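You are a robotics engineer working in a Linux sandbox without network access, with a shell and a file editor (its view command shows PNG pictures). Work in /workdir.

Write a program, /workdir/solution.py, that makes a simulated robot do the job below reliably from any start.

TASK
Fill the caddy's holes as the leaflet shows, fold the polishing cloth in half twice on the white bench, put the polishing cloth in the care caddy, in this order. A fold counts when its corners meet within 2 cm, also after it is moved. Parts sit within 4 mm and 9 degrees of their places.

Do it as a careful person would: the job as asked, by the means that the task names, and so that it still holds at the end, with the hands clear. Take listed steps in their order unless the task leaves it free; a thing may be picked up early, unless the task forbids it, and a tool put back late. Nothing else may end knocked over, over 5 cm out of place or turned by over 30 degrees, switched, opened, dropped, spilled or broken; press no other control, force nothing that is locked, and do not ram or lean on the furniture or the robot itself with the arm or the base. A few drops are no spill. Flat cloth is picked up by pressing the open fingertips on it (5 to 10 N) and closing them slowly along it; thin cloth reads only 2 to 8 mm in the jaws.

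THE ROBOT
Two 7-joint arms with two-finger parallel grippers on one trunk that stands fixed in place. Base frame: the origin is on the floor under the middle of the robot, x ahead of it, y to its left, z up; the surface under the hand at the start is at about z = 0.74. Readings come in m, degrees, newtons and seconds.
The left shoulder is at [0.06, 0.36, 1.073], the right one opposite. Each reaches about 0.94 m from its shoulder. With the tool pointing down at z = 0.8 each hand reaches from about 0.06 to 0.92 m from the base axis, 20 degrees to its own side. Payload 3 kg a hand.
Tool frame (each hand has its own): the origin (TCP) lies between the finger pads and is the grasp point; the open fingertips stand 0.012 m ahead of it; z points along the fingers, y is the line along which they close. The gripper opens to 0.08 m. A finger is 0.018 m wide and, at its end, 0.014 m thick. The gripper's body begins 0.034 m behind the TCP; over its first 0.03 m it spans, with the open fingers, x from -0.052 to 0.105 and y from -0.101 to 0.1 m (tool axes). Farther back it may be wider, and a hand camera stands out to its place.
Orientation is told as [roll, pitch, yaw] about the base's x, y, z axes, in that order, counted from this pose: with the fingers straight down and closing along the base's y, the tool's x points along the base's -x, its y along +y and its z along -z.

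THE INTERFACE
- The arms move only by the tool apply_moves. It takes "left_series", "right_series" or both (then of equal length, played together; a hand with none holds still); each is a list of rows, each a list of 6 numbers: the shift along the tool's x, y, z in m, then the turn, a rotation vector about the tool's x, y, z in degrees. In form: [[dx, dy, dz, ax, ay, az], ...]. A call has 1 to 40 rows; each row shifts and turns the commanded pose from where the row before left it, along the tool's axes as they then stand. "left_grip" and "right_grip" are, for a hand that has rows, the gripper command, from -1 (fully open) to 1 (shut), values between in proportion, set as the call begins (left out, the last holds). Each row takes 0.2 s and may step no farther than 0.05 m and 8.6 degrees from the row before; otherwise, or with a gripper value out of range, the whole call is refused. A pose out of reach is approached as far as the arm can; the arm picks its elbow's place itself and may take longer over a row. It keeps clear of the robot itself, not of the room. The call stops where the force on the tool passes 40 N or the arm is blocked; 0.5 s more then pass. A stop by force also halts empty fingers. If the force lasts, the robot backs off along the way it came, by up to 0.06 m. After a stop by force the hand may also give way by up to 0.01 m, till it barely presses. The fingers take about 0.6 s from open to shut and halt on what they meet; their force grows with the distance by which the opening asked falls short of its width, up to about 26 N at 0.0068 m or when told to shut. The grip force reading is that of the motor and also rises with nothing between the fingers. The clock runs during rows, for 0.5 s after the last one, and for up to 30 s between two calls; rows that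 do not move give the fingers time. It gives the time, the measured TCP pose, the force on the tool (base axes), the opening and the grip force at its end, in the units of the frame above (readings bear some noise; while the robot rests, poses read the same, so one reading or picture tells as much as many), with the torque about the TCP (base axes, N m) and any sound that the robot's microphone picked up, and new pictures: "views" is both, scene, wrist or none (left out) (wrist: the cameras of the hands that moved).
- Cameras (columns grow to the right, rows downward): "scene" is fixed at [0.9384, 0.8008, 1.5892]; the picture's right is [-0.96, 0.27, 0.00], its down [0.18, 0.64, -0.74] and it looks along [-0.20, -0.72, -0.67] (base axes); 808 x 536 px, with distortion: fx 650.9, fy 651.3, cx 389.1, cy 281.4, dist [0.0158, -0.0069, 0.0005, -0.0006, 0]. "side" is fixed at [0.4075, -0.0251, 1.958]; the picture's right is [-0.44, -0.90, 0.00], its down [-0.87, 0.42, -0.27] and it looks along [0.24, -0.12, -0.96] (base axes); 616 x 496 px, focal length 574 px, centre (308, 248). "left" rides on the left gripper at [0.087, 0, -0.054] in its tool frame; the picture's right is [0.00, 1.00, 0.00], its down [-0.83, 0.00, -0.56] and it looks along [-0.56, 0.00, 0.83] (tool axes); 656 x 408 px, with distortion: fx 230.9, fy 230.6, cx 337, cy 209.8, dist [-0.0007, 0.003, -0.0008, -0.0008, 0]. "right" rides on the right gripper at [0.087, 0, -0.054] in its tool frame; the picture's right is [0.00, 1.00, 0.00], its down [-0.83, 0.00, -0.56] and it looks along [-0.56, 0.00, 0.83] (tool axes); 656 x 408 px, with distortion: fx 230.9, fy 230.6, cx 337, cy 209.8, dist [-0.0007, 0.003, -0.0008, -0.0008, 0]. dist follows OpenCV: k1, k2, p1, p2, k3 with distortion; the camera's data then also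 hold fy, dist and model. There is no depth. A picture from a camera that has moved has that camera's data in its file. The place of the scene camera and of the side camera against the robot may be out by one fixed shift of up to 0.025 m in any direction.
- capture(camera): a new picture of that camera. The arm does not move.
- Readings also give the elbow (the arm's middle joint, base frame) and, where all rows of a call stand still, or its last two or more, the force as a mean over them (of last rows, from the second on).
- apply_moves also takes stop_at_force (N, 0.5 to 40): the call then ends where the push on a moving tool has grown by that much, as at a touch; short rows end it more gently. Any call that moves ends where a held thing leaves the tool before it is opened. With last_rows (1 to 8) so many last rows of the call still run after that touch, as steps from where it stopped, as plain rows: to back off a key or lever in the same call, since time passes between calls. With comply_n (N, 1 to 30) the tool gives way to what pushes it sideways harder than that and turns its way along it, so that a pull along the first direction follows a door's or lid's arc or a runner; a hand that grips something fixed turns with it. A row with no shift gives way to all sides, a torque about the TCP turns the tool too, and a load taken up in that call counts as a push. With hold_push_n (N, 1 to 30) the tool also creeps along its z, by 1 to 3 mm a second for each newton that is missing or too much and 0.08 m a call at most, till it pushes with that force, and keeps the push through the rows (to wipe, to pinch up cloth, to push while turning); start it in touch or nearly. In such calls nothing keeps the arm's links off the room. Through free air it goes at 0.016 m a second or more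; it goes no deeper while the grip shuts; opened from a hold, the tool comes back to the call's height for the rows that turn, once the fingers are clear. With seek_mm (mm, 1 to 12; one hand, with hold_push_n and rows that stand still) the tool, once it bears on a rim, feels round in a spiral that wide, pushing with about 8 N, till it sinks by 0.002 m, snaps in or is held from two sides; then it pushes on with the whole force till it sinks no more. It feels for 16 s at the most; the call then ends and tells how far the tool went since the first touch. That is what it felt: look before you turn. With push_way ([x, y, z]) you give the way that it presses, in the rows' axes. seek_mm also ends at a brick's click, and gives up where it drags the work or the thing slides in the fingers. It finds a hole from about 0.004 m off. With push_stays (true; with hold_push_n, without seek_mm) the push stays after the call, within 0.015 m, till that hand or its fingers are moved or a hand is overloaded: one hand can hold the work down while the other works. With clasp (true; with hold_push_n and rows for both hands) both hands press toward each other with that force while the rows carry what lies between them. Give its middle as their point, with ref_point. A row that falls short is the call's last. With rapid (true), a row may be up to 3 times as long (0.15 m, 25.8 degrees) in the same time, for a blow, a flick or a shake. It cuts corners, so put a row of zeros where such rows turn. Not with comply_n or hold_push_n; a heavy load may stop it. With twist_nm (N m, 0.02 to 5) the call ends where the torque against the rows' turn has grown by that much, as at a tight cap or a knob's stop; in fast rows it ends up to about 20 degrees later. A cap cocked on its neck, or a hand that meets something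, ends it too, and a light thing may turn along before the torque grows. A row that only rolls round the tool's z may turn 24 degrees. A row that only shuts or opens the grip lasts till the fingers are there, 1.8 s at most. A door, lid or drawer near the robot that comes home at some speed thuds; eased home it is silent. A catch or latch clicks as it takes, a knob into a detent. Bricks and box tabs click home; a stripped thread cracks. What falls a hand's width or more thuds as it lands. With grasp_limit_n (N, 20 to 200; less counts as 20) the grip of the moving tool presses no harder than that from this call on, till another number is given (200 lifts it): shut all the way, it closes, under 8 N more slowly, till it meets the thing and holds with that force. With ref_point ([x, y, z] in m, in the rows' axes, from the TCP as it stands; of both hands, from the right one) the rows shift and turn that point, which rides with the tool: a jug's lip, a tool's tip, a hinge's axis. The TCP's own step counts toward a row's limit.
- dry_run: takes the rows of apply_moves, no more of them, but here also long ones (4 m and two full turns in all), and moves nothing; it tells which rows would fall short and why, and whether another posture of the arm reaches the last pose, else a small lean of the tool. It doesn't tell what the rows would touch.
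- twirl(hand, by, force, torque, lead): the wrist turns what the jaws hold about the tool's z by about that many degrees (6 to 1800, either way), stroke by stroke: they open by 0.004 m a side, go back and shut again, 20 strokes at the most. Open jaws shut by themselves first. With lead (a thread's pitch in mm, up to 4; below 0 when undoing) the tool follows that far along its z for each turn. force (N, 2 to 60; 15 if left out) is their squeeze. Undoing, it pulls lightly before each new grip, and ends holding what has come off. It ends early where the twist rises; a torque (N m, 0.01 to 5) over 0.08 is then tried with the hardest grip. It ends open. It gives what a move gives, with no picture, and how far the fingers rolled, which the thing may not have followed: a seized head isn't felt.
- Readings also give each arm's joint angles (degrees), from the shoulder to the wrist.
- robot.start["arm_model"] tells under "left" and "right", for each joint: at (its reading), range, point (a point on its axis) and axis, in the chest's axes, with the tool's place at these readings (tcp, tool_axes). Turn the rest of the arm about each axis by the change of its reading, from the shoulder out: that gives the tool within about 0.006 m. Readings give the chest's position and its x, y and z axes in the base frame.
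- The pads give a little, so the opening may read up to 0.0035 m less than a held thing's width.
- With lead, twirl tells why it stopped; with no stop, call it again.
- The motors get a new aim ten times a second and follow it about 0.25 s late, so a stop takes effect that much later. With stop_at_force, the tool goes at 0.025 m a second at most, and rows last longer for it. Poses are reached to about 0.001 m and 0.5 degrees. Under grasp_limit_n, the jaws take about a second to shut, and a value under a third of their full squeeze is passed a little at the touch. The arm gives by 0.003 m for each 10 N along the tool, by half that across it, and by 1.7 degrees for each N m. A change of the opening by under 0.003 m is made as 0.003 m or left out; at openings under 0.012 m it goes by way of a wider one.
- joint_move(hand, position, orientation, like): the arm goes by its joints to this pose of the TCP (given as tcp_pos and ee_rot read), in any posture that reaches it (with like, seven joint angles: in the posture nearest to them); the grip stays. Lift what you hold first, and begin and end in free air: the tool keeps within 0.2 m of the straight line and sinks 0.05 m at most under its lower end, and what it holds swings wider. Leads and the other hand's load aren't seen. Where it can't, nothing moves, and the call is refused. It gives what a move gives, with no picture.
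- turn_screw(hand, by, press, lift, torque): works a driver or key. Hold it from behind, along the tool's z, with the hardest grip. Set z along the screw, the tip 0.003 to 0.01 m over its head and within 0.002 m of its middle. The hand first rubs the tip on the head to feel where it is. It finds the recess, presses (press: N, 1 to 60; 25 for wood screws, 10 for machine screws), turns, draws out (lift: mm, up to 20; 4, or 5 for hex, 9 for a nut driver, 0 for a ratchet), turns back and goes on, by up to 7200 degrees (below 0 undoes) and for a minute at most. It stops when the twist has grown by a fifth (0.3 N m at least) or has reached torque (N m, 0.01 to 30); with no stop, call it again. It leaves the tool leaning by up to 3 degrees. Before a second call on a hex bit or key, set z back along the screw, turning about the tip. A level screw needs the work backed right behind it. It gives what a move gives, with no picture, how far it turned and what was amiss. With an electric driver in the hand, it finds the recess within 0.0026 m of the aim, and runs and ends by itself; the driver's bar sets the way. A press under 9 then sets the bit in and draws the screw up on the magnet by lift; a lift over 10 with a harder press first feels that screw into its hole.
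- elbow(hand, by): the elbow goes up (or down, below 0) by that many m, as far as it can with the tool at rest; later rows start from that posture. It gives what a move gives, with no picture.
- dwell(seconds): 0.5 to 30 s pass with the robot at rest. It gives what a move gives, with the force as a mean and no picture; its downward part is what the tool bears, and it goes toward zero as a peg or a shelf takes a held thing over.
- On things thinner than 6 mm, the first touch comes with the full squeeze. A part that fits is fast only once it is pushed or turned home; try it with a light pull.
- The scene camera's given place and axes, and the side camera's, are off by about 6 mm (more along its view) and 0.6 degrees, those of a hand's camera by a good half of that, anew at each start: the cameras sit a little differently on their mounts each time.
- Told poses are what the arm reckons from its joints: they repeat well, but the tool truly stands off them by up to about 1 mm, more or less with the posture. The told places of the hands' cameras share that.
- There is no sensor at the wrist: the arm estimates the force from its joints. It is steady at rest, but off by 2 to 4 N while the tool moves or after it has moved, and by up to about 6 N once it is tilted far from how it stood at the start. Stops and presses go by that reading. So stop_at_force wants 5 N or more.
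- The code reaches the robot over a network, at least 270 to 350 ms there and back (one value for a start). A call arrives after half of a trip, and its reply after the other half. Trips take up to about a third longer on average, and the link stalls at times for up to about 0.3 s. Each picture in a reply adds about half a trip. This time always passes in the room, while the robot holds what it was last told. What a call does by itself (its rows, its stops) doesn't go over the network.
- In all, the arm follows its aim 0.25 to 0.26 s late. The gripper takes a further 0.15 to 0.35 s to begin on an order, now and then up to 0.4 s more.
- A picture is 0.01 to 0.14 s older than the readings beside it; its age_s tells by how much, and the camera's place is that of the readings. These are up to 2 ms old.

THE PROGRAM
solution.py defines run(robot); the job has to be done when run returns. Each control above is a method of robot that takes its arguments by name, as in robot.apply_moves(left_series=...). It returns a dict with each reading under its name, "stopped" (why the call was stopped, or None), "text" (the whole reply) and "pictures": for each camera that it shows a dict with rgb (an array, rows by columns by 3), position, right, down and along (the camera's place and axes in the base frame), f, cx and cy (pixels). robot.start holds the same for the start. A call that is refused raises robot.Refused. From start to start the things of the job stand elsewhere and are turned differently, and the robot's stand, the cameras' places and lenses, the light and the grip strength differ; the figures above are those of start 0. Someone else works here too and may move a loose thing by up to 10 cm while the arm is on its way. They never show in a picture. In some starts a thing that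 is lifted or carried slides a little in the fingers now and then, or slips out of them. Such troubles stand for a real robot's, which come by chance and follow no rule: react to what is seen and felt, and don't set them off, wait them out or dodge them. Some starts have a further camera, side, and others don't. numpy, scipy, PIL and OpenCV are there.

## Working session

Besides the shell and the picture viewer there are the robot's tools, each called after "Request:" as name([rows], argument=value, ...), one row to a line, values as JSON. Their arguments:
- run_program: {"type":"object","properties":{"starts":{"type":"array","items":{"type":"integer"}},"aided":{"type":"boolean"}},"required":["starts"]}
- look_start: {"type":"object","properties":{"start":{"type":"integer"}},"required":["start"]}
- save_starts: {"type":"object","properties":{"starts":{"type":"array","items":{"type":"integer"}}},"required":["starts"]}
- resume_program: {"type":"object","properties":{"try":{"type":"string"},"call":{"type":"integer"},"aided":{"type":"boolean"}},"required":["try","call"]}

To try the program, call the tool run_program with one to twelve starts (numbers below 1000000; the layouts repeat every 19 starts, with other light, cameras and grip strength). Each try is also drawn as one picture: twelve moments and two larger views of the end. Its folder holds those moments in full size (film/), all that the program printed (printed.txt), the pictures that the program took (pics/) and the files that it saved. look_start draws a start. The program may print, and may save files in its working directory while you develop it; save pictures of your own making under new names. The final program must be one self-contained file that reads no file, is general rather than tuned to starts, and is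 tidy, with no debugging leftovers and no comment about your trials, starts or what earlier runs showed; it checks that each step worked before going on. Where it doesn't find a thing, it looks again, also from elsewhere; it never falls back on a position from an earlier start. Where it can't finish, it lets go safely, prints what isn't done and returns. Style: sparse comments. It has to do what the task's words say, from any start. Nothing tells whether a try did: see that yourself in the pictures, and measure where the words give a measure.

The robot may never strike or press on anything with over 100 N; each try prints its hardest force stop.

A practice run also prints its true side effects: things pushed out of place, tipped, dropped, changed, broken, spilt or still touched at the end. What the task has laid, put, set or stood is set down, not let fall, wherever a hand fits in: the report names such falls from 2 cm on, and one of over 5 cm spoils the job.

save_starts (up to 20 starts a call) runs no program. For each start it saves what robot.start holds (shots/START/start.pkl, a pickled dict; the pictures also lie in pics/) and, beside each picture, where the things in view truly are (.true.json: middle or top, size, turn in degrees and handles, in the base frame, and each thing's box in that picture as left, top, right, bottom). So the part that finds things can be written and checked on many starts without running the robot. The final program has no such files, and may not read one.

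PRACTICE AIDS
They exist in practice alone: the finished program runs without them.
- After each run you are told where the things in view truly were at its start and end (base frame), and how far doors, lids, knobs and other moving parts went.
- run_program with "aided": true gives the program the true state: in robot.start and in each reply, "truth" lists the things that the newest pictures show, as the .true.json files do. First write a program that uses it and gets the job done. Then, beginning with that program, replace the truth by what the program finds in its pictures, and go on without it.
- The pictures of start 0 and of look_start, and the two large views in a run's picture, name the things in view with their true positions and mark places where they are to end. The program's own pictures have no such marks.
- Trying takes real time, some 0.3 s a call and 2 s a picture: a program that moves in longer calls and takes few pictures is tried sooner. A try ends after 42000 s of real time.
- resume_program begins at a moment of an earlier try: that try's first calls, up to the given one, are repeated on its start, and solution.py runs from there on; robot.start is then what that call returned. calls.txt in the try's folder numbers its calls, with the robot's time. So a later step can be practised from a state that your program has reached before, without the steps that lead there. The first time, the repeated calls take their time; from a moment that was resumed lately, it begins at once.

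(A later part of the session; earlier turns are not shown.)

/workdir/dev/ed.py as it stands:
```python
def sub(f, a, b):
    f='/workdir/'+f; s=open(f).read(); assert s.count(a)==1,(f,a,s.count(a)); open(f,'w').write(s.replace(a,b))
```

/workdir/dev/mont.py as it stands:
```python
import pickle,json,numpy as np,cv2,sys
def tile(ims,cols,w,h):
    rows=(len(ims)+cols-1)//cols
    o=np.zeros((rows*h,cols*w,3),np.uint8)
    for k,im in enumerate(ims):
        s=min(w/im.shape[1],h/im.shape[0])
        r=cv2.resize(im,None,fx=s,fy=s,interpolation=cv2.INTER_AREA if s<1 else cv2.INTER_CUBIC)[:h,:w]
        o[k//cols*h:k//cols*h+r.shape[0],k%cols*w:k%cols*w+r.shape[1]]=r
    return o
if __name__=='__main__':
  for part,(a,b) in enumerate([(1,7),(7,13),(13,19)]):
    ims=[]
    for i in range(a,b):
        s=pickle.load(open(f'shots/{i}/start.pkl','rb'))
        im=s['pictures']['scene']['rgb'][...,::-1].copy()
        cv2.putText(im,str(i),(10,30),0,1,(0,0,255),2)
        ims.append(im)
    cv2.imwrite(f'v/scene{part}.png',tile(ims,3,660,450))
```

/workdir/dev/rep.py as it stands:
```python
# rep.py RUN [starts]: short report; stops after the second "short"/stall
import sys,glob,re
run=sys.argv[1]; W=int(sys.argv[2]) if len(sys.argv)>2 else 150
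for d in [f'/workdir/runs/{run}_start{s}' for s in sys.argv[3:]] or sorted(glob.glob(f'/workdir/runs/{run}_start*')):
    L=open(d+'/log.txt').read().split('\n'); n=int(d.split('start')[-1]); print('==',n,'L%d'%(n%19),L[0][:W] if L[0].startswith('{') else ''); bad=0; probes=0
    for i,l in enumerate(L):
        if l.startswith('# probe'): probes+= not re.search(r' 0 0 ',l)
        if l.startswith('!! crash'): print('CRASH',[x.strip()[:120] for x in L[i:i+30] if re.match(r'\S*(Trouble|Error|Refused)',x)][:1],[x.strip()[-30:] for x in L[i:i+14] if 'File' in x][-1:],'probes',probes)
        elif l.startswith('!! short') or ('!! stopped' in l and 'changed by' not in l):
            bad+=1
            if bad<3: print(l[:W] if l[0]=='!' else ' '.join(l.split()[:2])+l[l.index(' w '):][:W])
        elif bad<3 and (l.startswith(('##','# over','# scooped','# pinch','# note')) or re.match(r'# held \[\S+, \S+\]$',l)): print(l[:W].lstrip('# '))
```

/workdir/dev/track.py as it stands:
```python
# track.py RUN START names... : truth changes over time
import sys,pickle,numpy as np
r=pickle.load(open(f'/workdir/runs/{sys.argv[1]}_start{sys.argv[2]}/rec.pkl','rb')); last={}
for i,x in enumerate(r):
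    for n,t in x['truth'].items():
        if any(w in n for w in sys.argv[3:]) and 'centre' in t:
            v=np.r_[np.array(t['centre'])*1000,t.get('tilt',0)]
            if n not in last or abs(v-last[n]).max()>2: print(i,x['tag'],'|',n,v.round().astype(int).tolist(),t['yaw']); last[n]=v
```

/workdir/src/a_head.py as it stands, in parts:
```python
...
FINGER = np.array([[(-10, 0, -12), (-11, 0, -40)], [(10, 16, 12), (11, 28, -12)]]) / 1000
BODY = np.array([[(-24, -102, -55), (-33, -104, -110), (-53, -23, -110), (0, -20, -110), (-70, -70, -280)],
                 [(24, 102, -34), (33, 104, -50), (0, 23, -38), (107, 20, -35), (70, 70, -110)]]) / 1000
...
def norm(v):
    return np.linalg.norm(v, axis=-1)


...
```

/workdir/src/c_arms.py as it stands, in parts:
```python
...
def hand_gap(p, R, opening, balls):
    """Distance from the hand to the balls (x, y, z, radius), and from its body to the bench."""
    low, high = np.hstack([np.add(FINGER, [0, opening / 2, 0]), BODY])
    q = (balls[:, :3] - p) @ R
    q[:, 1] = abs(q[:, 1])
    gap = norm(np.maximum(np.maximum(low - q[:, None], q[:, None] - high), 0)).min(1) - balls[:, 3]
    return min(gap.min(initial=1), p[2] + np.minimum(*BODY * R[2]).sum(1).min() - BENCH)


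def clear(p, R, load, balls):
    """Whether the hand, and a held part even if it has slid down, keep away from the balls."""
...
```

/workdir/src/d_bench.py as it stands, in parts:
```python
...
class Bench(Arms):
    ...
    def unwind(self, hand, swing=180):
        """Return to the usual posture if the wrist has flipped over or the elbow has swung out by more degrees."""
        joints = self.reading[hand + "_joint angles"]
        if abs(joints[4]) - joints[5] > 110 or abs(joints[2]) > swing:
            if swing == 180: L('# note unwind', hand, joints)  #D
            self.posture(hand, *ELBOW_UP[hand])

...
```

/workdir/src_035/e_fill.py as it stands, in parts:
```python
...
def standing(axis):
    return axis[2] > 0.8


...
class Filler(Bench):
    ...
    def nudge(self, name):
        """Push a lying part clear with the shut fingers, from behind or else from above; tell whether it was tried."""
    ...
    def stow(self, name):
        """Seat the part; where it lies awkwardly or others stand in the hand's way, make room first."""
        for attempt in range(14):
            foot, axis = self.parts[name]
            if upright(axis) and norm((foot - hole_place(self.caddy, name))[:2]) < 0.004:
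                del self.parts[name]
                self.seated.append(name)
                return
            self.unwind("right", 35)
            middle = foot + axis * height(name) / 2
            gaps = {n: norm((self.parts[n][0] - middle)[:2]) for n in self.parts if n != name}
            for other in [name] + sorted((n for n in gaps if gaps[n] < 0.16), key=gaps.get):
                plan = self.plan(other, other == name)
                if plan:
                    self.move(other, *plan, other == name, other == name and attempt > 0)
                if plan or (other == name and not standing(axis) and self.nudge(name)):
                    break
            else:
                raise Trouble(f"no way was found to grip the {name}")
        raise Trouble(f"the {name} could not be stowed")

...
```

```bash
cd /workdir; python dev/rec.py 037 | cut -c1-400; grep -h "note\|!! short" runs/037_start*/log.txt | cut -c1-120 | sort | uniq -c | head -20; for d in runs/037_start*; do echo -n "${d##*start} "; grep "^# unmoved" $d/log.txt | cut -c11- | tr '\n' '|'; grep "^## END" $d/log.txt | tail -1 | grep -o "D [0-9]*"; done; echo; grep -n "^#" runs/037_start3051/log.txt | sed -n '/seated.*marker/,$p' | grep -v "#   " | cut -c1-170 | head -70
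```

```text
== 3040
== 3044
== 3045
   red re32/0/54>H pp
== 3048
== 3049
   polish po12/0/111>H p
== 3051
== 3052
   brush br12/0/78>H pp
== 3054
   red re32/0/54>H pp
== 3056
== 3058
   yellow short ye0/0/51>H
== 3075
== 3077
   red re32/0/54>H SLIP short re32/0/54>H
      1 !! short drag [([-1.5, -0.7, -4.8], 1)]
      1 !! short drag [([-1.8, -0.2, -4.8], 0)]
      1 !! short drag [([-2.3, -2.0, -6.0], 0)]
      1 !! short hang [([1.0, 0.0, -5.8], 1)]
      1 !! short ready [([68.0, -5.1, -130.2], 30)]
      1 !! short ready [([95.2, -123.5, -142.8], 39)]
      1 # note cloth cut off
      1 # note unwind right [20.6, 28.6, -33.3, 113.1, -110.8, -25.5, 103.6]
3040 405 1.0|369 0.95|483 1.0|D 
D 16
3044 401 1.0|367 0.94|468 1.0|D 
D 12
3045 403 1.0|365 0.97|598 1.0|D 
D 13
3048 399 1.0|391 0.97|603 1.0|D 
D 10
3049 399 1.0|380 1.0|554 1.0|D 
D 12
3051 3052 403 1.0|375 1.0|457 1.0|D 
D 23
3054 401 1.0|363 1.0|573 1.0|D 
D 10
3056 400 0.95|338 1.0|515 1.0|D 
D 15
3058 403 1.0|343 1.0|605 1.0|D 
D 10
3075 400 0.94|342 1.0|528 1.0|D 
D 13
3077 404 1.0|348 1.0|607 1.0|D 
D 15

69:# seated 146 marker ([-0.3, -0.2, 0.0], 0) 1.0 0
70:# plan brush right -12 roll 0 78.8 0.049 0.049 [ 0.5272 -0.2238  0.748 ]
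72:# hover brush ([0.3, -0.2, 0.1], 0) 1.0 0.55
76:# spot [75.0, -75.0, 60.0] 2
78:# held (1.0, np.float64(0.0), 0, 0.5, 0.46) brush ([-0.5, -0.7, 0.5], 0) 1.0 0
79:# hole brush [-0.3, 0.6]
88:# locate brush ([-0.9, 0.2, 1.7], 90) 0.0 0.7
94:# locate brush ([-0.2, 0.3, -0.6], 90) 0.0 0.63
95:# plan brush right -78 roll 0 61.9 0.02 0.023 [ 0.527  -0.2238  0.748 ]
97:# hover brush ([-0.7, -1.0, -3.7], 90) 0.0 0.46
107:# locate brush ([-0.1, 0.1, -0.1], 90) 0.0 0.62
113:# locate brush ([0.4, 0.1, -1.1], 90) 0.0 0.64
114:# plan brush right -78 roll 0 61.9 0.023 0.021 [ 0.5228 -0.2222  0.748 ]
116:# hover brush ([-0.4, -1.1, -3.0], 90) 0.0 0.45
126:# locate brush ([-0.3, 0.3, -0.0], 90) 0.0 0.63
132:# locate brush ([-0.1, 0.0, -0.4], 90) 0.0 0.62
133:# plan brush right -78 roll 0 77.4 0.021 0.024 [ 0.5188 -0.2208  0.748 ]
135:# hover brush ([-0.5, -1.3, -3.1], 90) 0.0 0.44
145:# locate brush ([-0.2, -0.0, -0.6], 90) 0.0 0.63
151:# locate brush ([-0.3, -0.0, -0.5], 90) 0.0 0.63
152:# plan brush right -70 roll 0 77.5 0.022 0.044 [ 0.5153 -0.2199  0.748 ]
154:# hover brush ([-0.3, -1.4, -2.8], 90) 0.0 0.46
164:# locate brush ([0.2, 0.2, -0.6], 90) 0.0 0.64
170:# locate brush ([0.2, -0.1, -0.9], 90) 0.0 0.64
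171:# plan brush right -70 roll 0 77.5 0.019 0.041 [ 0.5121 -0.2194  0.748 ]
173:# hover brush ([0.3, -0.9, -2.0], 90) 0.0 0.44
183:# locate brush ([-0.7, 0.2, 0.3], 90) 0.0 0.64
189:# locate brush ([-0.6, 0.1, -0.6], 90) 0.0 0.63
190:# plan brush right -70 roll 0 77.5 0.019 0.043 [ 0.5099 -0.2197  0.748 ]
192:# hover brush ([-0.7, -0.7, -2.6], 90) 0.0 0.44
202:# locate brush ([-0.8, 0.1, 1.1], 90) 0.0 0.62
208:# locate brush ([-0.5, 0.3, -0.1], 90) 0.0 0.63
209:# plan brush right -70 roll 0 77.5 0.022 0.045 [ 0.5056 -0.2184  0.748 ]
211:# hover brush ([-0.3, -1.0, -2.4], 90) 0.0 0.45
221:# locate brush ([-1.1, 0.2, 0.1], 90) 0.0 0.63
227:# locate brush ([-0.7, 0.1, -0.5], 90) 0.0 0.62
230:# plan brush right -70 roll 0 77.5 0.022 0.044 [ 0.5016 -0.2175  0.748 ]
232:# hover brush ([-0.6, -0.9, -2.3], 90) 0.0 0.46
242:# locate brush ([0.1, 0.3, 0.8], 90) 0.0 0.61
248:# locate brush ([0.1, 0.1, -0.3], 90) 0.0 0.63
249:# plan brush right -70 roll 0 77.5 0.02 0.044 [ 0.4982 -0.2169  0.748 ]
251:# hover brush ([0.1, -0.9, -2.3], 90) 0.0 0.44
261:# locate brush ([-0.2, 0.6, -0.8], 90) 0.0 0.63
267:# locate brush ([-0.8, 0.0, 0.2], 90) 0.0 0.63
268:# plan brush right -70 roll 0 77.5 0.02 0.043 [ 0.494 -0.216  0.748]
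270:# hover brush ([-0.5, -1.3, -3.0], 90) 0.0 0.44
280:# locate brush ([-0.1, 0.7, 0.3], 90) 0.0 0.62
286:# locate brush ([-0.1, 0.4, -0.1], 90) 0.0 0.64
287:# plan brush right -70 roll 0 77.5 0.02 0.044 [ 0.4898 -0.2156  0.748 ]
289:# hover brush ([0.2, -0.9, -2.3], 90) 0.0 0.45
299:# locate brush ([-0.4, 0.4, -1.1], 90) 0.0 0.64
305:# locate brush ([-0.7, 0.4, -0.3], 90) 0.0 0.64
306:# plan brush right -70 roll 0 77.5 0.021 0.045 [ 0.4855 -0.2147  0.748 ]
308:# hover brush ([-0.4, -0.9, -2.2], 90) 0.0 0.46
318:# locate brush ([-0.2, 0.4, -0.5], 90) 0.0 0.62
324:# locate brush ([-0.4, 0.5, 0.2], 90) 0.0 0.62
327:# plan brush right -70 roll 0 77.5 0.022 0.045 [ 0.4823 -0.2136  0.748 ]
329:# hover brush ([0.3, -0.3, -1.9], 90) 0.0 0.46
339:# locate brush ([0.4, 0.5, -0.7], 90) 0.0 0.64
345:# locate brush ([-0.1, 0.0, 0.1], 90) 0.0 0.64
359:## clock 988.3
```

```bash
cd /workdir; sed -n '76,125p' runs/037_start3051/log.txt | grep -v "#   " | cut -c1-250; python dev/track.py 037 3051 brush caddy | head -20; python dev/rep.py 037 200 3052; python dev/tags.py v/a1.png 3 520 037 "search brush:right:0,search brush:right:1,search brush:right:2,hover brush:right:1,hover brush:right:2,hover brush:right:5" 3051
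```

```text
# spot [75.0, -75.0, 60.0] 2
  carry brush r [0.6024, -0.2987, 0.8862] [-0.1, 11.9, 61.2] F [2.0, 1.6, 2.1] w 0.0142 163.1 J [0, 19, 8, 122, -17, 48, -41]  
# held (1.0, np.float64(0.0), 0, 0.5, 0.46) brush ([-0.5, -0.7, 0.5], 0) 1.0 0
# hole brush [-0.3, 0.6]
  in r [0.552, -0.2484, 0.8888] [-0.4, 11.8, 61.2] F [0.9, 2.0, 1.8] w 0.0 165.0 J [4, 13, 11, 130, -16, 46, -35] !! stopped in row 5 (right hand): the held thing left the tool; the commanded pose is now the measured one 
  up brush r [0.5521, -0.2485, 0.8885] [-0.3, 11.8, 61.2] F [1.1, 2.5, 1.2] w 0.03 166.5 J [4, 13, 11, 130, -16, 46, -35]  
  up brush r [0.5521, -0.2488, 0.9192] [-0.3, 11.8, 61.2] F [-1.2, 1.4, 3.6] w 0.03 167.7 J [4, 10, 12, 130, -14, 50, -36]  
  search brush r [0.5195, -0.2099, 0.9798] [-0.1, 4.8, -50.0] F [1.6, 1.6, 0.5] w 0.0796 173.4 J [6, -3, 10, 136, 6, 49, 62]  
  search brush r [0.5136, -0.2801, 0.9795] [0.1, 4.9, 39.8] F [-0.6, 1.1, 2.2] w 0.0796 177.6 J [6, -6, 5, 139, -2, 51, -28]  
  search brush r [0.5847, -0.2869, 0.9801] [0.1, 4.7, 130.0] F [1.3, 0.8, 1.1] w 0.0796 181.9 J [6, 3, 3, 130, -6, 45, -117]  
# locate brush ([-0.9, 0.2, 1.7], 90) 0.0 0.7
  search brush r [0.6927, -0.2903, 0.9402] [0.0, 4.7, -49.5] F [1.0, 1.5, 3.0] w 0.0796 191.3 J [16, 25, -12, 104, 11, 55, 48]  
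  search brush r [0.6862, -0.3607, 0.9401] [0.2, 4.8, 39.5] F [1.7, 1.9, 0.4] w 0.0796 195.6 J [2, 24, -2, 105, -3, 55, -37]  
  search brush r [0.7576, -0.367, 0.9399] [0.2, 5.0, 130.0] F [0.4, 3.0, 1.5] w 0.0796 199.9 J [-10, 33, 12, 93, -13, 53, -122]  
# locate brush ([-0.2, 0.3, -0.6], 90) 0.0 0.63
# plan brush right -78 roll 0 61.9 0.02 0.023 [ 0.527  -0.2238  0.748 ]
  hover brush r [0.7305, -0.3197, 0.8958] [0.1, -12.0, -118.4] F [-0.2, -0.1, 1.3] w 0.0292 212.6 J [34, 42, -35, 91, 14, 60, 116]  
# hover brush ([-0.7, -1.0, -3.7], 90) 0.0 0.46
  down brush r [0.7312, -0.3199, 0.7602] [0.1, -11.9, -118.4] F [1.0, 1.1, 2.5] w 0.0292 219.1 J [32, 57, -33, 88, 23, 50, 113]  
  down brush r [0.7314, -0.3199, 0.7605] [-0.2, -11.9, -118.7] F [3.2, 0.5, 3.9] w 0.0194 224.9 J [32, 57, -33, 88, 23, 51, 113]  
  down brush r [0.7307, -0.3199, 0.7601] [-0.3, -12.0, -118.7] F [0.5, -0.4, 2.1] w 0.0294 226.2 J [32, 57, -33, 88, 23, 51, 113]  
  down brush r [0.7304, -0.32, 0.8402] [-0.3, -12.0, -118.6] F [0.2, 1.0, 2.4] w 0.0294 227.9 J [35, 48, -36, 91, 20, 56, 113]  
  search brush r [0.668, -0.3347, 0.9801] [0.1, 4.7, -50.1] F [1.4, 3.6, 2.2] w 0.08 232.3 J [25, 19, -26, 109, 14, 58, 43]  
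  search brush r [0.6637, -0.4062, 0.9796] [-0.1, 4.9, 39.9] F [1.0, 3.3, 2.7] w 0.08 236.6 J [12, 18, -17, 109, 2, 57, -45]  
  search brush r [0.733, -0.4115, 0.9798] [0.1, 5.1, 130.1] F [0.1, 3.1, 0.0] w 0.08 240.9 J [1, 25, -5, 98, -2, 53, -133]  
# locate brush ([-0.1, 0.1, -0.1], 90) 0.0 0.62
  search brush r [0.6915, -0.2885, 0.9402] [-0.1, 5.1, -50.1] F [0.0, 0.5, 1.6] w 0.08 250.1 J [31, 28, -29, 103, 20, 57, 43]  
  search brush r [0.6842, -0.3585, 0.9405] [0.1, 5.0, 40.2] F [0.3, 1.1, 3.2] w 0.08 254.3 J [17, 24, -17, 106, 5, 55, -43]  
  search brush r [0.7551, -0.3656, 0.9399] [-0.1, 5.1, 129.9] F [1.7, 0.2, 0.3] w 0.08 258.6 J [3, 32, -3, 94, -3, 51, -128]  
# locate brush ([0.4, 0.1, -1.1], 90) 0.0 0.64
# plan brush right -78 roll 0 61.9 0.023 0.021 [ 0.5228 -0.2222  0.748 ]
  hover brush r [0.7284, -0.3176, 0.8953] [0.2, -11.7, -118.3] F [2.2, 0.6, 0.4] w 0.0292 271.3 J [44, 48, -48, 91, 27, 62, 109]  
# hover brush ([-0.4, -1.1, -3.0], 90) 0.0 0.45
  down brush r [0.7277, -0.3174, 0.7604] [-0.1, -12.1, -118.3] F [2.4, 1.8, -0.2] w 0.0292 277.8 J [39, 61, -41, 88, 33, 53, 108]  
  down brush r [0.7282, -0.3178, 0.7607] [-0.3, -12.1, -118.6] F [4.5, 0.9, 1.0] w 0.0194 283.7 J [39, 61, -41, 88, 33, 53, 108]  
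  down brush r [0.7271, -0.3182, 0.76] [-0.3, -12.1, -118.6] F [1.5, 1.6, 0.7] w 0.0294 285.1 J [39, 61, -41, 88, 33, 53, 108]  
  down brush r [0.7267, -0.318, 0.8395] [-0.3, -12.1, -118.5] F [0.6, 0.8, -0.3] w 0.0294 286.8 J [42, 52, -45, 91, 29, 58, 108]  
  search brush r [0.6677, -0.3329, 0.981] [0.1, 4.8, -49.8] F [-0.2, 0.2, 2.3] w 0.08 291.3 J [37, 22, -39, 108, 20, 60, 39]  
  search brush r [0.6597, -0.404, 0.9798] [0.2, 5.1, 40.0] F [0.8, 1.8, -1.2] w 0.08 295.5 J [25, 19, -30, 110, 7, 58, -48]  
  search brush r [0.7312, -0.4105, 0.9801] [0.0, 5.0, 129.9] F [1.8, 2.2, 1.6] w 0.08 299.8 J [10, 26, -16, 99, 4, 53, -136]  
0 start | care caddy [601, -304, 758, 0] 61.0
0 start | stencil brush [531, -73, 797, 0] -91.0
16 carry brush | stencil brush [603, -298, 857, 0] -68.0
17 up brush | stencil brush [726, -329, 753, 90] 152.0
25 search brush | care caddy [597, -303, 758, 0] 61.0
25 search brush | stencil brush [723, -327, 753, 90] 152.0
32 search brush | care caddy [594, -301, 758, 0] 61.0
32 search brush | stencil brush [720, -325, 753, 90] 152.0
39 search brush | care caddy [591, -300, 758, 0] 62.0
39 search brush | stencil brush [717, -323, 753, 90] 153.0
46 search brush | care caddy [588, -299, 758, 0] 62.0
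46 search brush | stencil brush [714, -321, 753, 90] 153.0
53 search brush | care caddy [585, -298, 758, 0] 62.0
60 search brush | stencil brush [709, -318, 753, 90] 154.0
67 search brush | care caddy [579, -296, 758, 0] 63.0
67 search brush | stencil brush [706, -316, 753, 90] 154.0
74 search brush | care caddy [576, -295, 758, 0] 63.0
74 search brush | stencil brush [702, -314, 753, 90] 154.0
81 search brush | care caddy [572, -294, 758, 0] 64.0
81 search brush | stencil brush [699, -312, 753, 90] 155.0
== 3052 L12 {}
flat [[-1,0],[-1,-1],[-2,1],[0,0]]
held [1.9, 1.9]
strip near [[-2,0,-1],[-11,-14,-6]] far [[1,0,-1],[-10,-9,-1]] over [11,20] seen [[-18,-151],[296,-150],[299,1]] 94
over [20.8, 18.8] skew 0.2 edge err 2.2
strip near [[-1,1,-1],[-11,-13,-5]] far [[2,0,-1],[-9,-8,-1]] over [7,17] seen [[-18,-152],[297,-149],[301,2]] 98
over [18.0, 16.0] skew 0.4 edge err 2.2
scooped [3.5, 1.9]
scooped [[290,18,-1],[3,14,25],[2,1,25],[280,9,-1]] 0.772 0.51 D 290
lifted 0.000 [[3,1,-1],[-195,-4,144],[-196,-16,145],[-7,-7,-1]] 0.892 0.35 D 247
landed [[-2,2,0],[-23,-4,23],[-23,-17,25],[-11,-7,-1]] 0.771 0.25 D 38
square [[10,7,0],[9,2,2],[4,-10,3],[0,0,0]] 0.758 0.27 D 18
edge 22.6 skew -1.1 [[-26,50,-6],[-22,48,-2],[-10,45,2],[-18,40,-7]] 0.758 0.27 D 19
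scooped [2.9]
scooped4 [[-9,49,28],[5,47,31],[7,45,22],[-11,36,16]] 0.776 0.24 D 25
hung [[-12,1,316],[-6,16,313],[-3,17,303],[0,0,303]] 1.057 0.09 D 22
down [[-10,-8,41],[-8,24,40],[2,32,34],[0,0,30]] 0.782 0.25 D 42
END [-83.7, -78.3] [70.6, 81.2] -180 [[-9,-12,6],[-10,-1,7],[-5,10,9],[0,0,6]] 0.76 0.28 D 23
clock 458.9
```

View /workdir/v/a1.png

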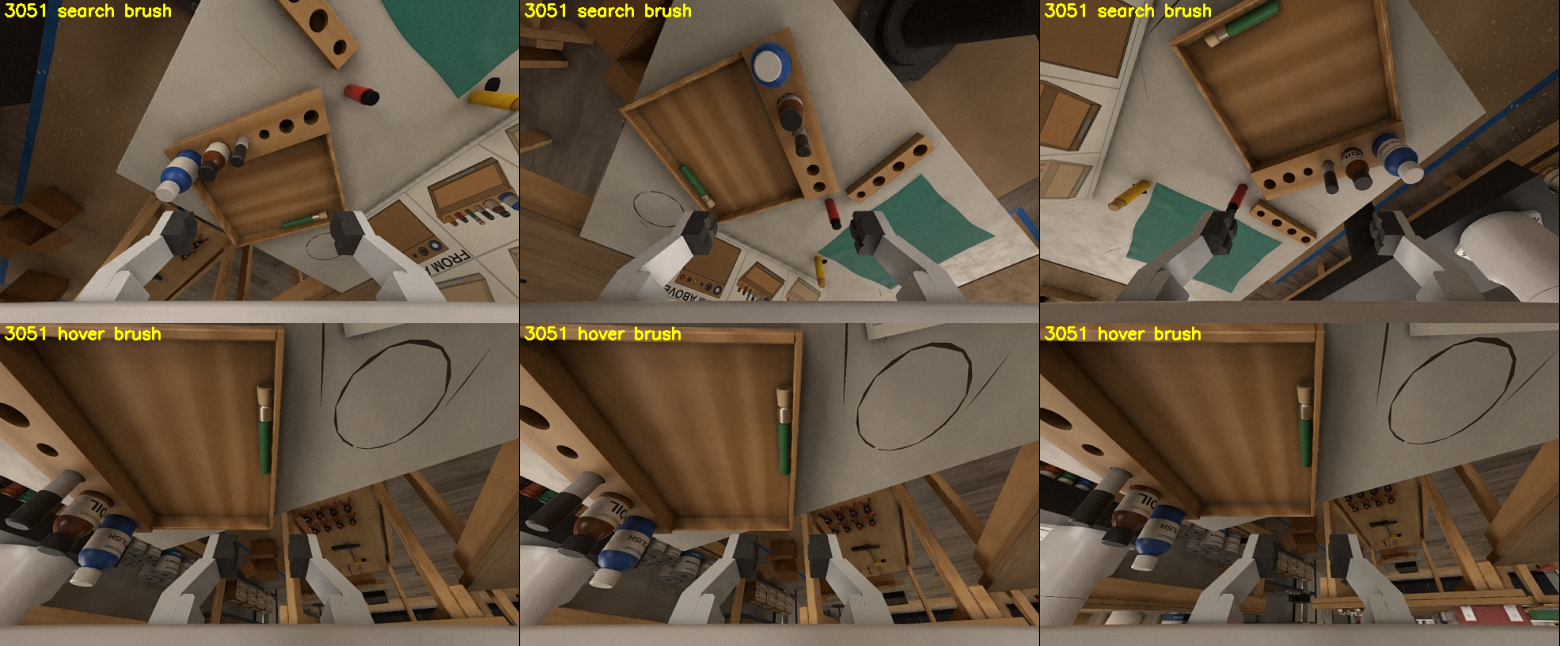

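```bash
cd /workdir; PYTHONPATH=dev python - <<'E'
from ed import sub
sub('src/c_arms.py','''    """Distance from the hand to the balls (x, y, z, radius), and from its body to the bench."""
    low, high = np.hstack([np.add(FINGER, [0, opening / 2, 0]), BODY])
''','''    """Distance from the hand and the space in its jaws to the balls (x, y, z, radius), and from its body to the bench."""
    low, high = np.vstack([FINGER[0], BODY[0]]), np.vstack([FINGER[1] + Y * opening / 2, BODY[1]])
''')
sub('src/e_fill.py','''        for attempt in range(14):
            foot, axis = self.parts[name]
''','''        places = []
        for attempt in range(14):
            foot, axis = self.parts[name]
''')
sub('src/e_fill.py','''            self.unwind("right", 35)
''','''            self.unwind("right", 35)
            places.append(foot)
            if not standing(axis) and (norm(places - foot) < 0.012).sum() > 2 and self.nudge(name):
                places.clear()
                continue
''')
E
dev/build.sh; python dev/case.py 037:3051:brush:1 | cut -c1-200; cat dev/f2.py; python dev/f2.py 028 029 031 032 035 037 | sort -k2,2V | cut -c1-200
```

```text
1610 solution.py
037:3051:brush:1 21 [0.726, -0.329, 0.753] 90 local [-0.123 -0.04 ] holder [0.468, -0.072, 0.75] [ 0.468 -0.072 -1.   ]
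    #   up brush ([-25.6, -28.6, 44.2], 90) 1.0 0.22
    #   askew brush ([-0.8, 0.3, 1.3], 90) 0.0 0.61
    # locate brush ([-0.8, 0.3, 1.3], 90) 0.0 0.61
    # plan brush right -70 roll 0 77.5 0.021 0.043 [ 0.5268 -0.2243  0.748 ]
    # nudge brush right [-34.8, 19.7, 0.0] [-12.0, 6.8, 0.0] True [ 0.62 -0.35 -0.71]
    nudge True
import sys,glob,re,numpy as np
rows=[]
for run in sys.argv[1:]:
  for d in sorted(glob.glob(f'/workdir/runs/{run}_start*')):
    L=[l for l in open(d+'/log.txt').read().split('\n') if l.startswith('#')]
    g=lambda k:[l for l in L if l.startswith(k)]
    A=lambda l,i=0:np.array(eval(re.findall(r'(\[\[.*?\]\])',l)[i]))
    if not g('## square') or not g('## strip near'): continue
    st=g('## strip near')[-1]; n,f=A(st),A(st,1); dn,df=(n[1]-n[0])[:2],(f[1]-f[0])[:2]
    if abs(dn).max()>13 or abs(df).max()>13: continue
    ov=eval(re.findall(r'over (\[.*?\])',st)[0]); seen=eval(re.findall(r'over (\[.*?\])',g('# over')[-1])[0]); sc,li,sq=A(g('## scooped ')[0]),A(g('## lifted')[0]),A(g('## square')[0])
    pull=float(g('## lifted')[0].split()[2]); e=g('## END')
    rows.append((ov[0],f"{d[-13:].split('/')[-1]:14s} L{int(d.split('start')[-1])%19:<2d} true {ov} seen {seen} n{dn} f{df} w{[x[10:] for x in g('# scooped [') if ',' in x]} sc{(sc[0]-sc[3])[:2]} pull {pull} li{(li[0]-li[3])[:2]} {li[1][:2]} sq c1-c0{(sq[1]-sq[0])[:2]} c2-c3{sq[2][:2]} c0{sq[0][:2]} top {g('## square')[0].split()[3]} D{g('## square')[0].split()[-1]} {e[-1].split()[-1] if e else ''}"))
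for r in sorted(rows): print(re.sub(r'\[ +','[',re.sub(' +',' ',r[1])))
031_start1520 L0 true [11, 19] seen [17.8, 19.8] n[-8 -12] f[-11 -8] w['[2.2, 2.2]'] sc[4 12] pull 0.0 li[3 13] [-183 -7] sq c1-c0[4 -4] c2-c3[3 4] c0[4 13] top 0.761 D14 
032_start1900 L0 true [13, 20] seen [18.8, 17.8] n[-7 -8] f[-9 -8] w['[2.1, 2.1]'] sc[3 13] pull 0.0 li[2 13] [-186 -6] sq c1-c0[1 -6] c2-c3[0 4] c0[3 13] top 0.76 D13 13
037_start3040 L0 true [12, 17] seen [16.8, 18.8] n[-5 -7] f[-10 -8] w['[2.2, 2.2]'] sc[3 14] pull 0.0 li[3 14] [-189 -8] sq c1-c0[0 -5] c2-c3[1 5] c0[4 14] top 0.759 D15 16
032_start1901 L1 true [11, 17] seen [17.8, 17.8] n[-6 -8] f[-11 -8] w['[2.2, 2.2]'] sc[3 14] pull 0.0 li[3 15] [-185 -10] sq c1-c0[3 -4] c2-c3[1 5] c0[3 15] top 0.76 D15 17
031_start1522 L2 true [11, 19] seen [18.8, 19.8] n[-8 -12] f[-12 -9] w['[2.2, 2.2]'] sc[10 9] pull 0.0 li[10 9] [-195 -1] sq c1-c0[7 -4] c2-c3[11 -6] c0[9 8] top 0.761 D17 14
032_start1902 L2 true [12, 17] seen [17.8, 17.8] n[-5 -7] f[-8 -9] w['[2.2, 2.2]'] sc[2 15] pull 0.0 li[2 15] [-184 -10] sq c1-c0[0 -5] c2-c3[-3 5] c0[3 14] top 0.76 D14 13
031_start1523 L3 true [9, 15] seen [15.7, 15.7] n[-6 -9] f[-9 -8] w['[3.1, 2.0]'] sc[6 8] pull 0.0 li[8 7] [-192 0] sq c1-c0[-1 -4] c2-c3[5 -2] c0[8 7] top 0.757 D11 13
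032_start1903 L3 true [15, 17] seen [19.4, 23.4] n[-2 -5] f[-9 -8] w['[2.4, 2.0]', '[2.2, 2.4]'] sc[1 17] pull 0.0 li[1 17] [-183 -10] sq c1-c0[1 -4] c2-c3[-5 11] c0[1 17] top 0.761 D17 12
031_start1524 L4 true [11, 16] seen [15.8, 18.8] n[-5 -5] f[-8 -9] w['[2.2, 2.2]'] sc[6 9] pull 0.0 li[6 10] [-192 -1] sq c1-c0[-2 -4] c2-c3[2 3] c0[6 10] top 0.757 D12 12
037_start3044 L4 true [12, 17] seen [15.8, 17.8] n[-5 -8] f[-9 -10] w['[2.1, 2.1]'] sc[6 10] pull 0.0 li[5 11] [-190 -5] sq c1-c0[2 -4] c2-c3[4 2] c0[5 10] top 0.757 D11 12
037_start3045 L5 true [11, 18] seen [15.8, 17.8] n[-7 -9] f[-11 -8] w['[2.2, 2.1]'] sc[9 7] pull 0.0 li[8 8] [-189 -1] sq c1-c0[-1 -6] c2-c3[5 -2] c0[8 9] top 0.757 D12 13
032_start1906 L6 true [10, 15] seen [14.8, 16.8] n[-5 -7] f[-8 -9] w['[2.2, 2.2]'] sc[6 10] pull 0.0 li[5 9] [-191 -3] sq c1-c0[3 -4] c2-c3[5 2] c0[5 10] top 0.758 D11 9
031_start1527 L7 true [7, 13] seen [14.8, 14.8] n[-6 -7] f[-12 -9] w['[2.4, 2.0]'] sc[10 8] pull 0.0 li[9 8] [-195 2] sq c1-c0[-2 -7] c2-c3[4 -2] c0[9 8] top 0.758 D12 17
032_start1908 L8 true [10, 16] seen [16.8, 16.8] n[-6 -8] f[-9 -10] w['[2.4, 2.4]'] sc[6 10] pull 0.0 li[6 9] [-192 -4] sq c1-c0[0 -5] c2-c3[4 0] c0[7 9] top 0.757 D11 10
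037_start3048 L8 true [11, 17] seen [14.8, 16.8] n[-6 -8] f[-11 -9] w['[2.4, 2.4]'] sc[7 10] pull 0.0 li[7 10] [-193 0] sq c1-c0[1 -7] c2-c3[6 -1] c0[6 10] top 0.758 D12 10
031_start1529 L9 true [10, 17] seen [16.5, 16.5] n[-7 -9] f[-12 -8] w['[2.1, 2.1]'] sc[10 8] pull 0.0 li[10 8] [-196 4] sq c1-c0[2 -6] c2-c3[11 -2] c0[10 9] top 0.759 D13 13
037_start3049 L9 true [11, 18] seen [16.8, 16.8] n[-7 -12] f[-10 -9] w['[2.4, 2.0]'] sc[9 9] pull 0.0 li[9 8] [-194 0] sq c1-c0[1 -1] c2-c3[9 -3] c0[9 9] top 0.768 D13 12
032_start1910 L10 true [10, 17] seen [17.8, 17.8] n[-7 -8] f[-11 -8] w['[2.2, 2.2]'] sc[9 8] pull 0.0 li[8 8] [-191 -4] sq c1-c0[-3 -3] c2-c3[3 0] c0[8 8] top 0.757 D11 13
031_start1531 L11 true [12, 16] seen [15.8, 17.8] n[-4 -8] f[-9 -9] w['[2.2, 2.2]'] sc[7 9] pull 0.0 li[6 10] [-191 0] sq c1-c0[1 -4] c2-c3[5 1] c0[6 10] top 0.758 D12 
031_start1532 L12 true [14, 21] seen [20.0, 21.0] n[-7 -11] f[-10 -8] w['[2.2, 2.2]'] sc[-4 18] pull 0.0 li[-4 17] [-173 -9] sq c1-c0[-4 -6] c2-c3[-13 6] c0[-3 17] top 0.761 D17 12
032_start1913 L13 true [11, 15] seen [14.8, 17.8] n[-4 -6] f[-10 -9] w['[2.2, 2.2]'] sc[8 9] pull 0.0 li[6 9] [-191 -4] sq c1-c0[-2 -5] c2-c3[3 2] c0[7 10] top 0.757 D12 9
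031_start1534 L14 true [12, 19] seen [18.8, 19.8] n[-7 -8] f[-11 -7] w['[2.2, 2.2]'] sc[6 11] pull 0.0 li[6 11] [-188 -5] sq c1-c0[-2 -3] c2-c3[0 3] c0[5 11] top 0.758 D12 11
037_start3054 L14 true [10, 18] seen [16.8, 15.8] n[-8 -12] f[-11 -8] w['[2.4, 2.0]'] sc[4 14] pull 0.0 li[3 14] [-186 -5] sq c1-c0[2 -1] c2-c3[1 5] c0[4 14] top 0.759 D15 10
031_start1535 L15 true [10, 18] seen [17.8, 16.8] n[-8 -9] f[-11 -8] w['[2.3, 2.3]'] sc[3 14] pull 0.0 li[2 15] [-187 -10] sq c1-c0[-1 -5] c2-c3[-3 5] c0[3 15] top 0.76 D15 15
032_start1915 L15 true [9, 16] seen [19.6, 21.6] n[-7 -10] f[-9 -8] w['[2.2, 2.2]', '[2.2, 2.2]'] sc[2 15] pull 0.0 li[1 15] [-183 -11] sq c1-c0[-3 -1] c2-c3[-5 11] c0[3 15] top 0.76 D15 11
035_start2010 L15 true [9, 13] seen [15.5, 16.5] n[-4 -6] f[-9 -10] w['[2.4, 2.0]'] sc[7 10] pull 0.0 li[7 10] [-191 -3] sq c1-c0[-3 -5] c2-c3[0 2] c0[6 10] top 0.757 D12 13
031_start1536 L16 true [13, 17] seen [15.3, 13.3] n[-4 -6] f[-8 -10] w['[2.1, 2.1]'] sc[6 10] pull 0.075 li[6 10] [-202 -4] sq c1-c0[1 -4] c2-c3[5 3] c0[7 11] top 0.759 D13 12
035_start2011 L16 true [11, 15] seen [14.8, 13.8] n[-4 -4] f[-5 -11] w['[2.2, 2.2]'] sc[4 10] pull 0.075 li[4 10] [-197 -11] sq c1-c0[-5 -4] c2-c3[-3 5] c0[5 10] top 0.759 D11 
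037_start3056 L16 true [12, 18] seen [17.8, 15.8] n[-6 -8] f[-10 -9] w['[2.7, 2.3]'] sc[7 9] pull 0.075 li[6 10] [-197 -1] sq c1-c0[-2 -7] c2-c3[1 -1] c0[6 9] top 0.757 D11 15
037_start3075 L16 true [13, 17] seen [15.8, 14.8] n[-4 -6] f[-6 -11] w['[2.3, 2.3]'] sc[4 11] pull 0.075 li[3 11] [-197 -8] sq c1-c0[-2 -4] c2-c3[-2 3] c0[4 10] top 0.757 D11 13
031_start1537 L17 true [12, 16] seen [15.8, 18.8] n[-4 -5] f[-8 -9] w['[2.2, 2.2]'] sc[6 9] pull 0.0 li[6 9] [-190 -1] sq c1-c0[4 -7] c2-c3[7 0] c0[6 9] top 0.758 D11 11
035_start2012 L17 true [11, 17] seen [18.2, 19.2] n[-6 -9] f[-9 -9] w['[2.2, 0.0]', '[2.2, 2.3]'] sc[3 15] pull 0.0 li[2 16] [-184 -13] sq c1-c0[-1 3] c2-c3[1 9] c0[3 15] top 0.762 D18 17
035_start2013 L18 true [12, 16] seen [15.8, 14.8] n[-4 -6] f[-9 -9] w['[2.2, 1.9]'] sc[7 9] pull 0.045 li[5 10] [-195 -3] sq c1-c0[0 -4] c2-c3[1 3] c0[5 11] top 0.757 D12 97
037_start3058 L18 true [12, 16] seen [14.8, 13.8] n[-4 -7] f[-8 -11] w['[2.3, 2.0]'] sc[7 10] pull 0.045 li[6 11] [-203 3] sq c1-c0[4 -7] c2-c3[6 1] c0[6 11] top 0.758 D13 10
037_start3077 L18 true [11, 16] seen [14.1, 18.1] n[-5 -8] f[-9 -10] w['[2.3, 2.3]'] sc[6 12] pull 0.055 li[5 12] [-203 -1] sq c1-c0[9 -1] c2-c3[11 4] c0[6 11] top 0.76 D18 15
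```

```bash
cd /workdir; python dev/tags.py v/a1.png 3 520 037 "strip:right:0:150.80.530.300,scoop:right:0,square:right:0:200.80.480.260" 3052 3044; sed -n '/^## flat/,/^## strip/p' runs/037_start3052/log.txt | cut -c1-170 | tail -24
```

```text
  pinch r [0.4952, -0.0226, 0.7534] [0.0, 0.2, 88.7] F [-2.2, -1.6, 5.9] w 0.04 286.2 J [-22, 62, 59, 118, -75, 51, -6]  
  pinch l [0.5007, 0.2383, 0.7536] [0.0, -0.2, -91.5] F [0.8, -1.7, 6.2] w 0.0262 288.1 J [-62, 67, 66, 135, -89, 57, -23]  
  pinch r [0.4952, -0.0225, 0.7533] [0.0, 0.2, 88.6] F [-1.9, -1.6, 6.7] w 0.0266 288.1 J [-22, 62, 59, 118, -75, 51, -6]  
  pinch l [0.5011, 0.238, 0.7536] [0.1, -0.3, -91.7] F [1.8, -2.5, 6.8] w 0.0166 290.3 J [-62, 67, 66, 135, -89, 57, -24]  
  pinch r [0.4954, -0.0222, 0.7533] [0.0, 0.2, 88.7] F [-1.9, -0.4, 8.1] w 0.0147 290.3 J [-22, 62, 59, 118, -75, 51, -6]  
  pinch l [0.501, 0.2381, 0.7536] [0.1, -0.3, -91.4] F [-1.9, -2.0, 8.9] w 0.0019 293.1 J [-62, 67, 66, 135, -89, 57, -23]  
  pinch r [0.4951, -0.0222, 0.7533] [-0.1, 0.1, 88.4] F [-2.4, -1.8, 8.6] w 0.0019 293.1 J [-22, 62, 58, 118, -75, 51, -6]  
# held [1.9, 1.9]
  hoist l [0.5008, 0.239, 0.9098] [-0.3, -0.1, -91.4] F [-0.7, -3.3, -0.6] w 0.0019 295.1 J [-74, 60, 91, 139, -68, 68, -31]  
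  hoist r [0.4943, -0.0236, 0.9113] [-0.1, 0.0, 88.9] F [-2.0, 1.2, -0.1] w 0.0019 295.1 J [-35, 50, 79, 122, -59, 62, -13]  
  hoist l [0.5774, 0.1249, 0.9129] [-0.1, 0.2, -179.9] F [-0.7, -2.5, -0.7] w 0.0019 299.1 J [-48, 69, 86, 117, -73, 77, -113]  
  hoist r [0.3169, 0.1253, 0.9141] [0.1, 0.2, 0.1] F [0.2, -1.3, -0.5] w 0.0019 299.1 J [-4, 33, 68, 124, -42, 50, 90]  
  lay l [0.5755, -0.0402, 0.7612] [-0.1, 0.2, -179.8] F [-2.4, -1.2, -0.6] w 0.0019 301.6 J [-17, 82, 70, 96, -83, 70, -104]  
  lay r [0.3137, -0.04, 0.7617] [0.1, 0.2, 0.1] F [0.7, 0.3, 2.5] w 0.0019 301.6 J [-7, 34, 46, 145, -69, 25, 100]  
  loose l [0.5761, -0.0396, 0.761] [-0.1, 0.2, 179.7] F [0.4, -1.5, -0.7] w 0.0499 303.8 J [-17, 82, 70, 95, -83, 70, -104]  
  loose r [0.3136, -0.0397, 0.7614] [0.0, 0.1, -0.3] F [-0.8, -0.3, 1.3] w 0.0502 303.8 J [-7, 34, 46, 145, -69, 25, 101]  
  loose l [0.5772, -0.0395, 0.9012] [-0.1, 0.2, 179.7] F [0.0, -0.7, -2.0] w 0.0499 306.3 J [-21, 72, 81, 98, -74, 79, -106]  
  loose r [0.314, -0.0395, 0.9013] [0.1, 0.1, -0.3] F [-1.2, -0.9, 1.3] w 0.0502 306.3 J [-53, 24, 99, 152, -40, 39, 80]  
  apart l [0.5162, 0.2397, 0.981] [0.0, 0.0, -89.9] F [0.4, -2.0, -0.1] w 0.0499 310.1 J [-76, 60, 100, 134, -61, 76, -32]  
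  apart r [0.4133, -0.0994, 1.0016] [0.1, 0.1, 90.2] F [-1.2, -0.7, 0.3] w 0.0502 310.1 J [-62, 55, 106, 140, -55, 74, -13]  
  strip l [0.5167, 0.2396, 0.9813] [-0.1, 0.1, -90.1] F [0.5, -2.1, 0.1] w 0.0499 311.1 J [-76, 60, 100, 134, -61, 76, -32]  
  strip l [0.4993, 0.4806, 1.0598] [-0.1, -0.3, -59.7] F [0.2, -2.1, -1.4] w 0.08 314.6 J [-108, 64, 112, 132, -56, 87, -32]  
  strip r [0.4459, 0.0449, 1.0] [-0.3, 19.8, 89.9] F [-1.0, -1.0, -0.5] w 0.08 317.4 J [-13, 44, 79, 105, -49, 91, -10]  
## strip near [[-2,0,-1],[-11,-14,-6]] far [[1,0,-1],[-10,-9,-1]] over [11,20] seen [[-18,-151],[296,-150],[299,1]] 94
```

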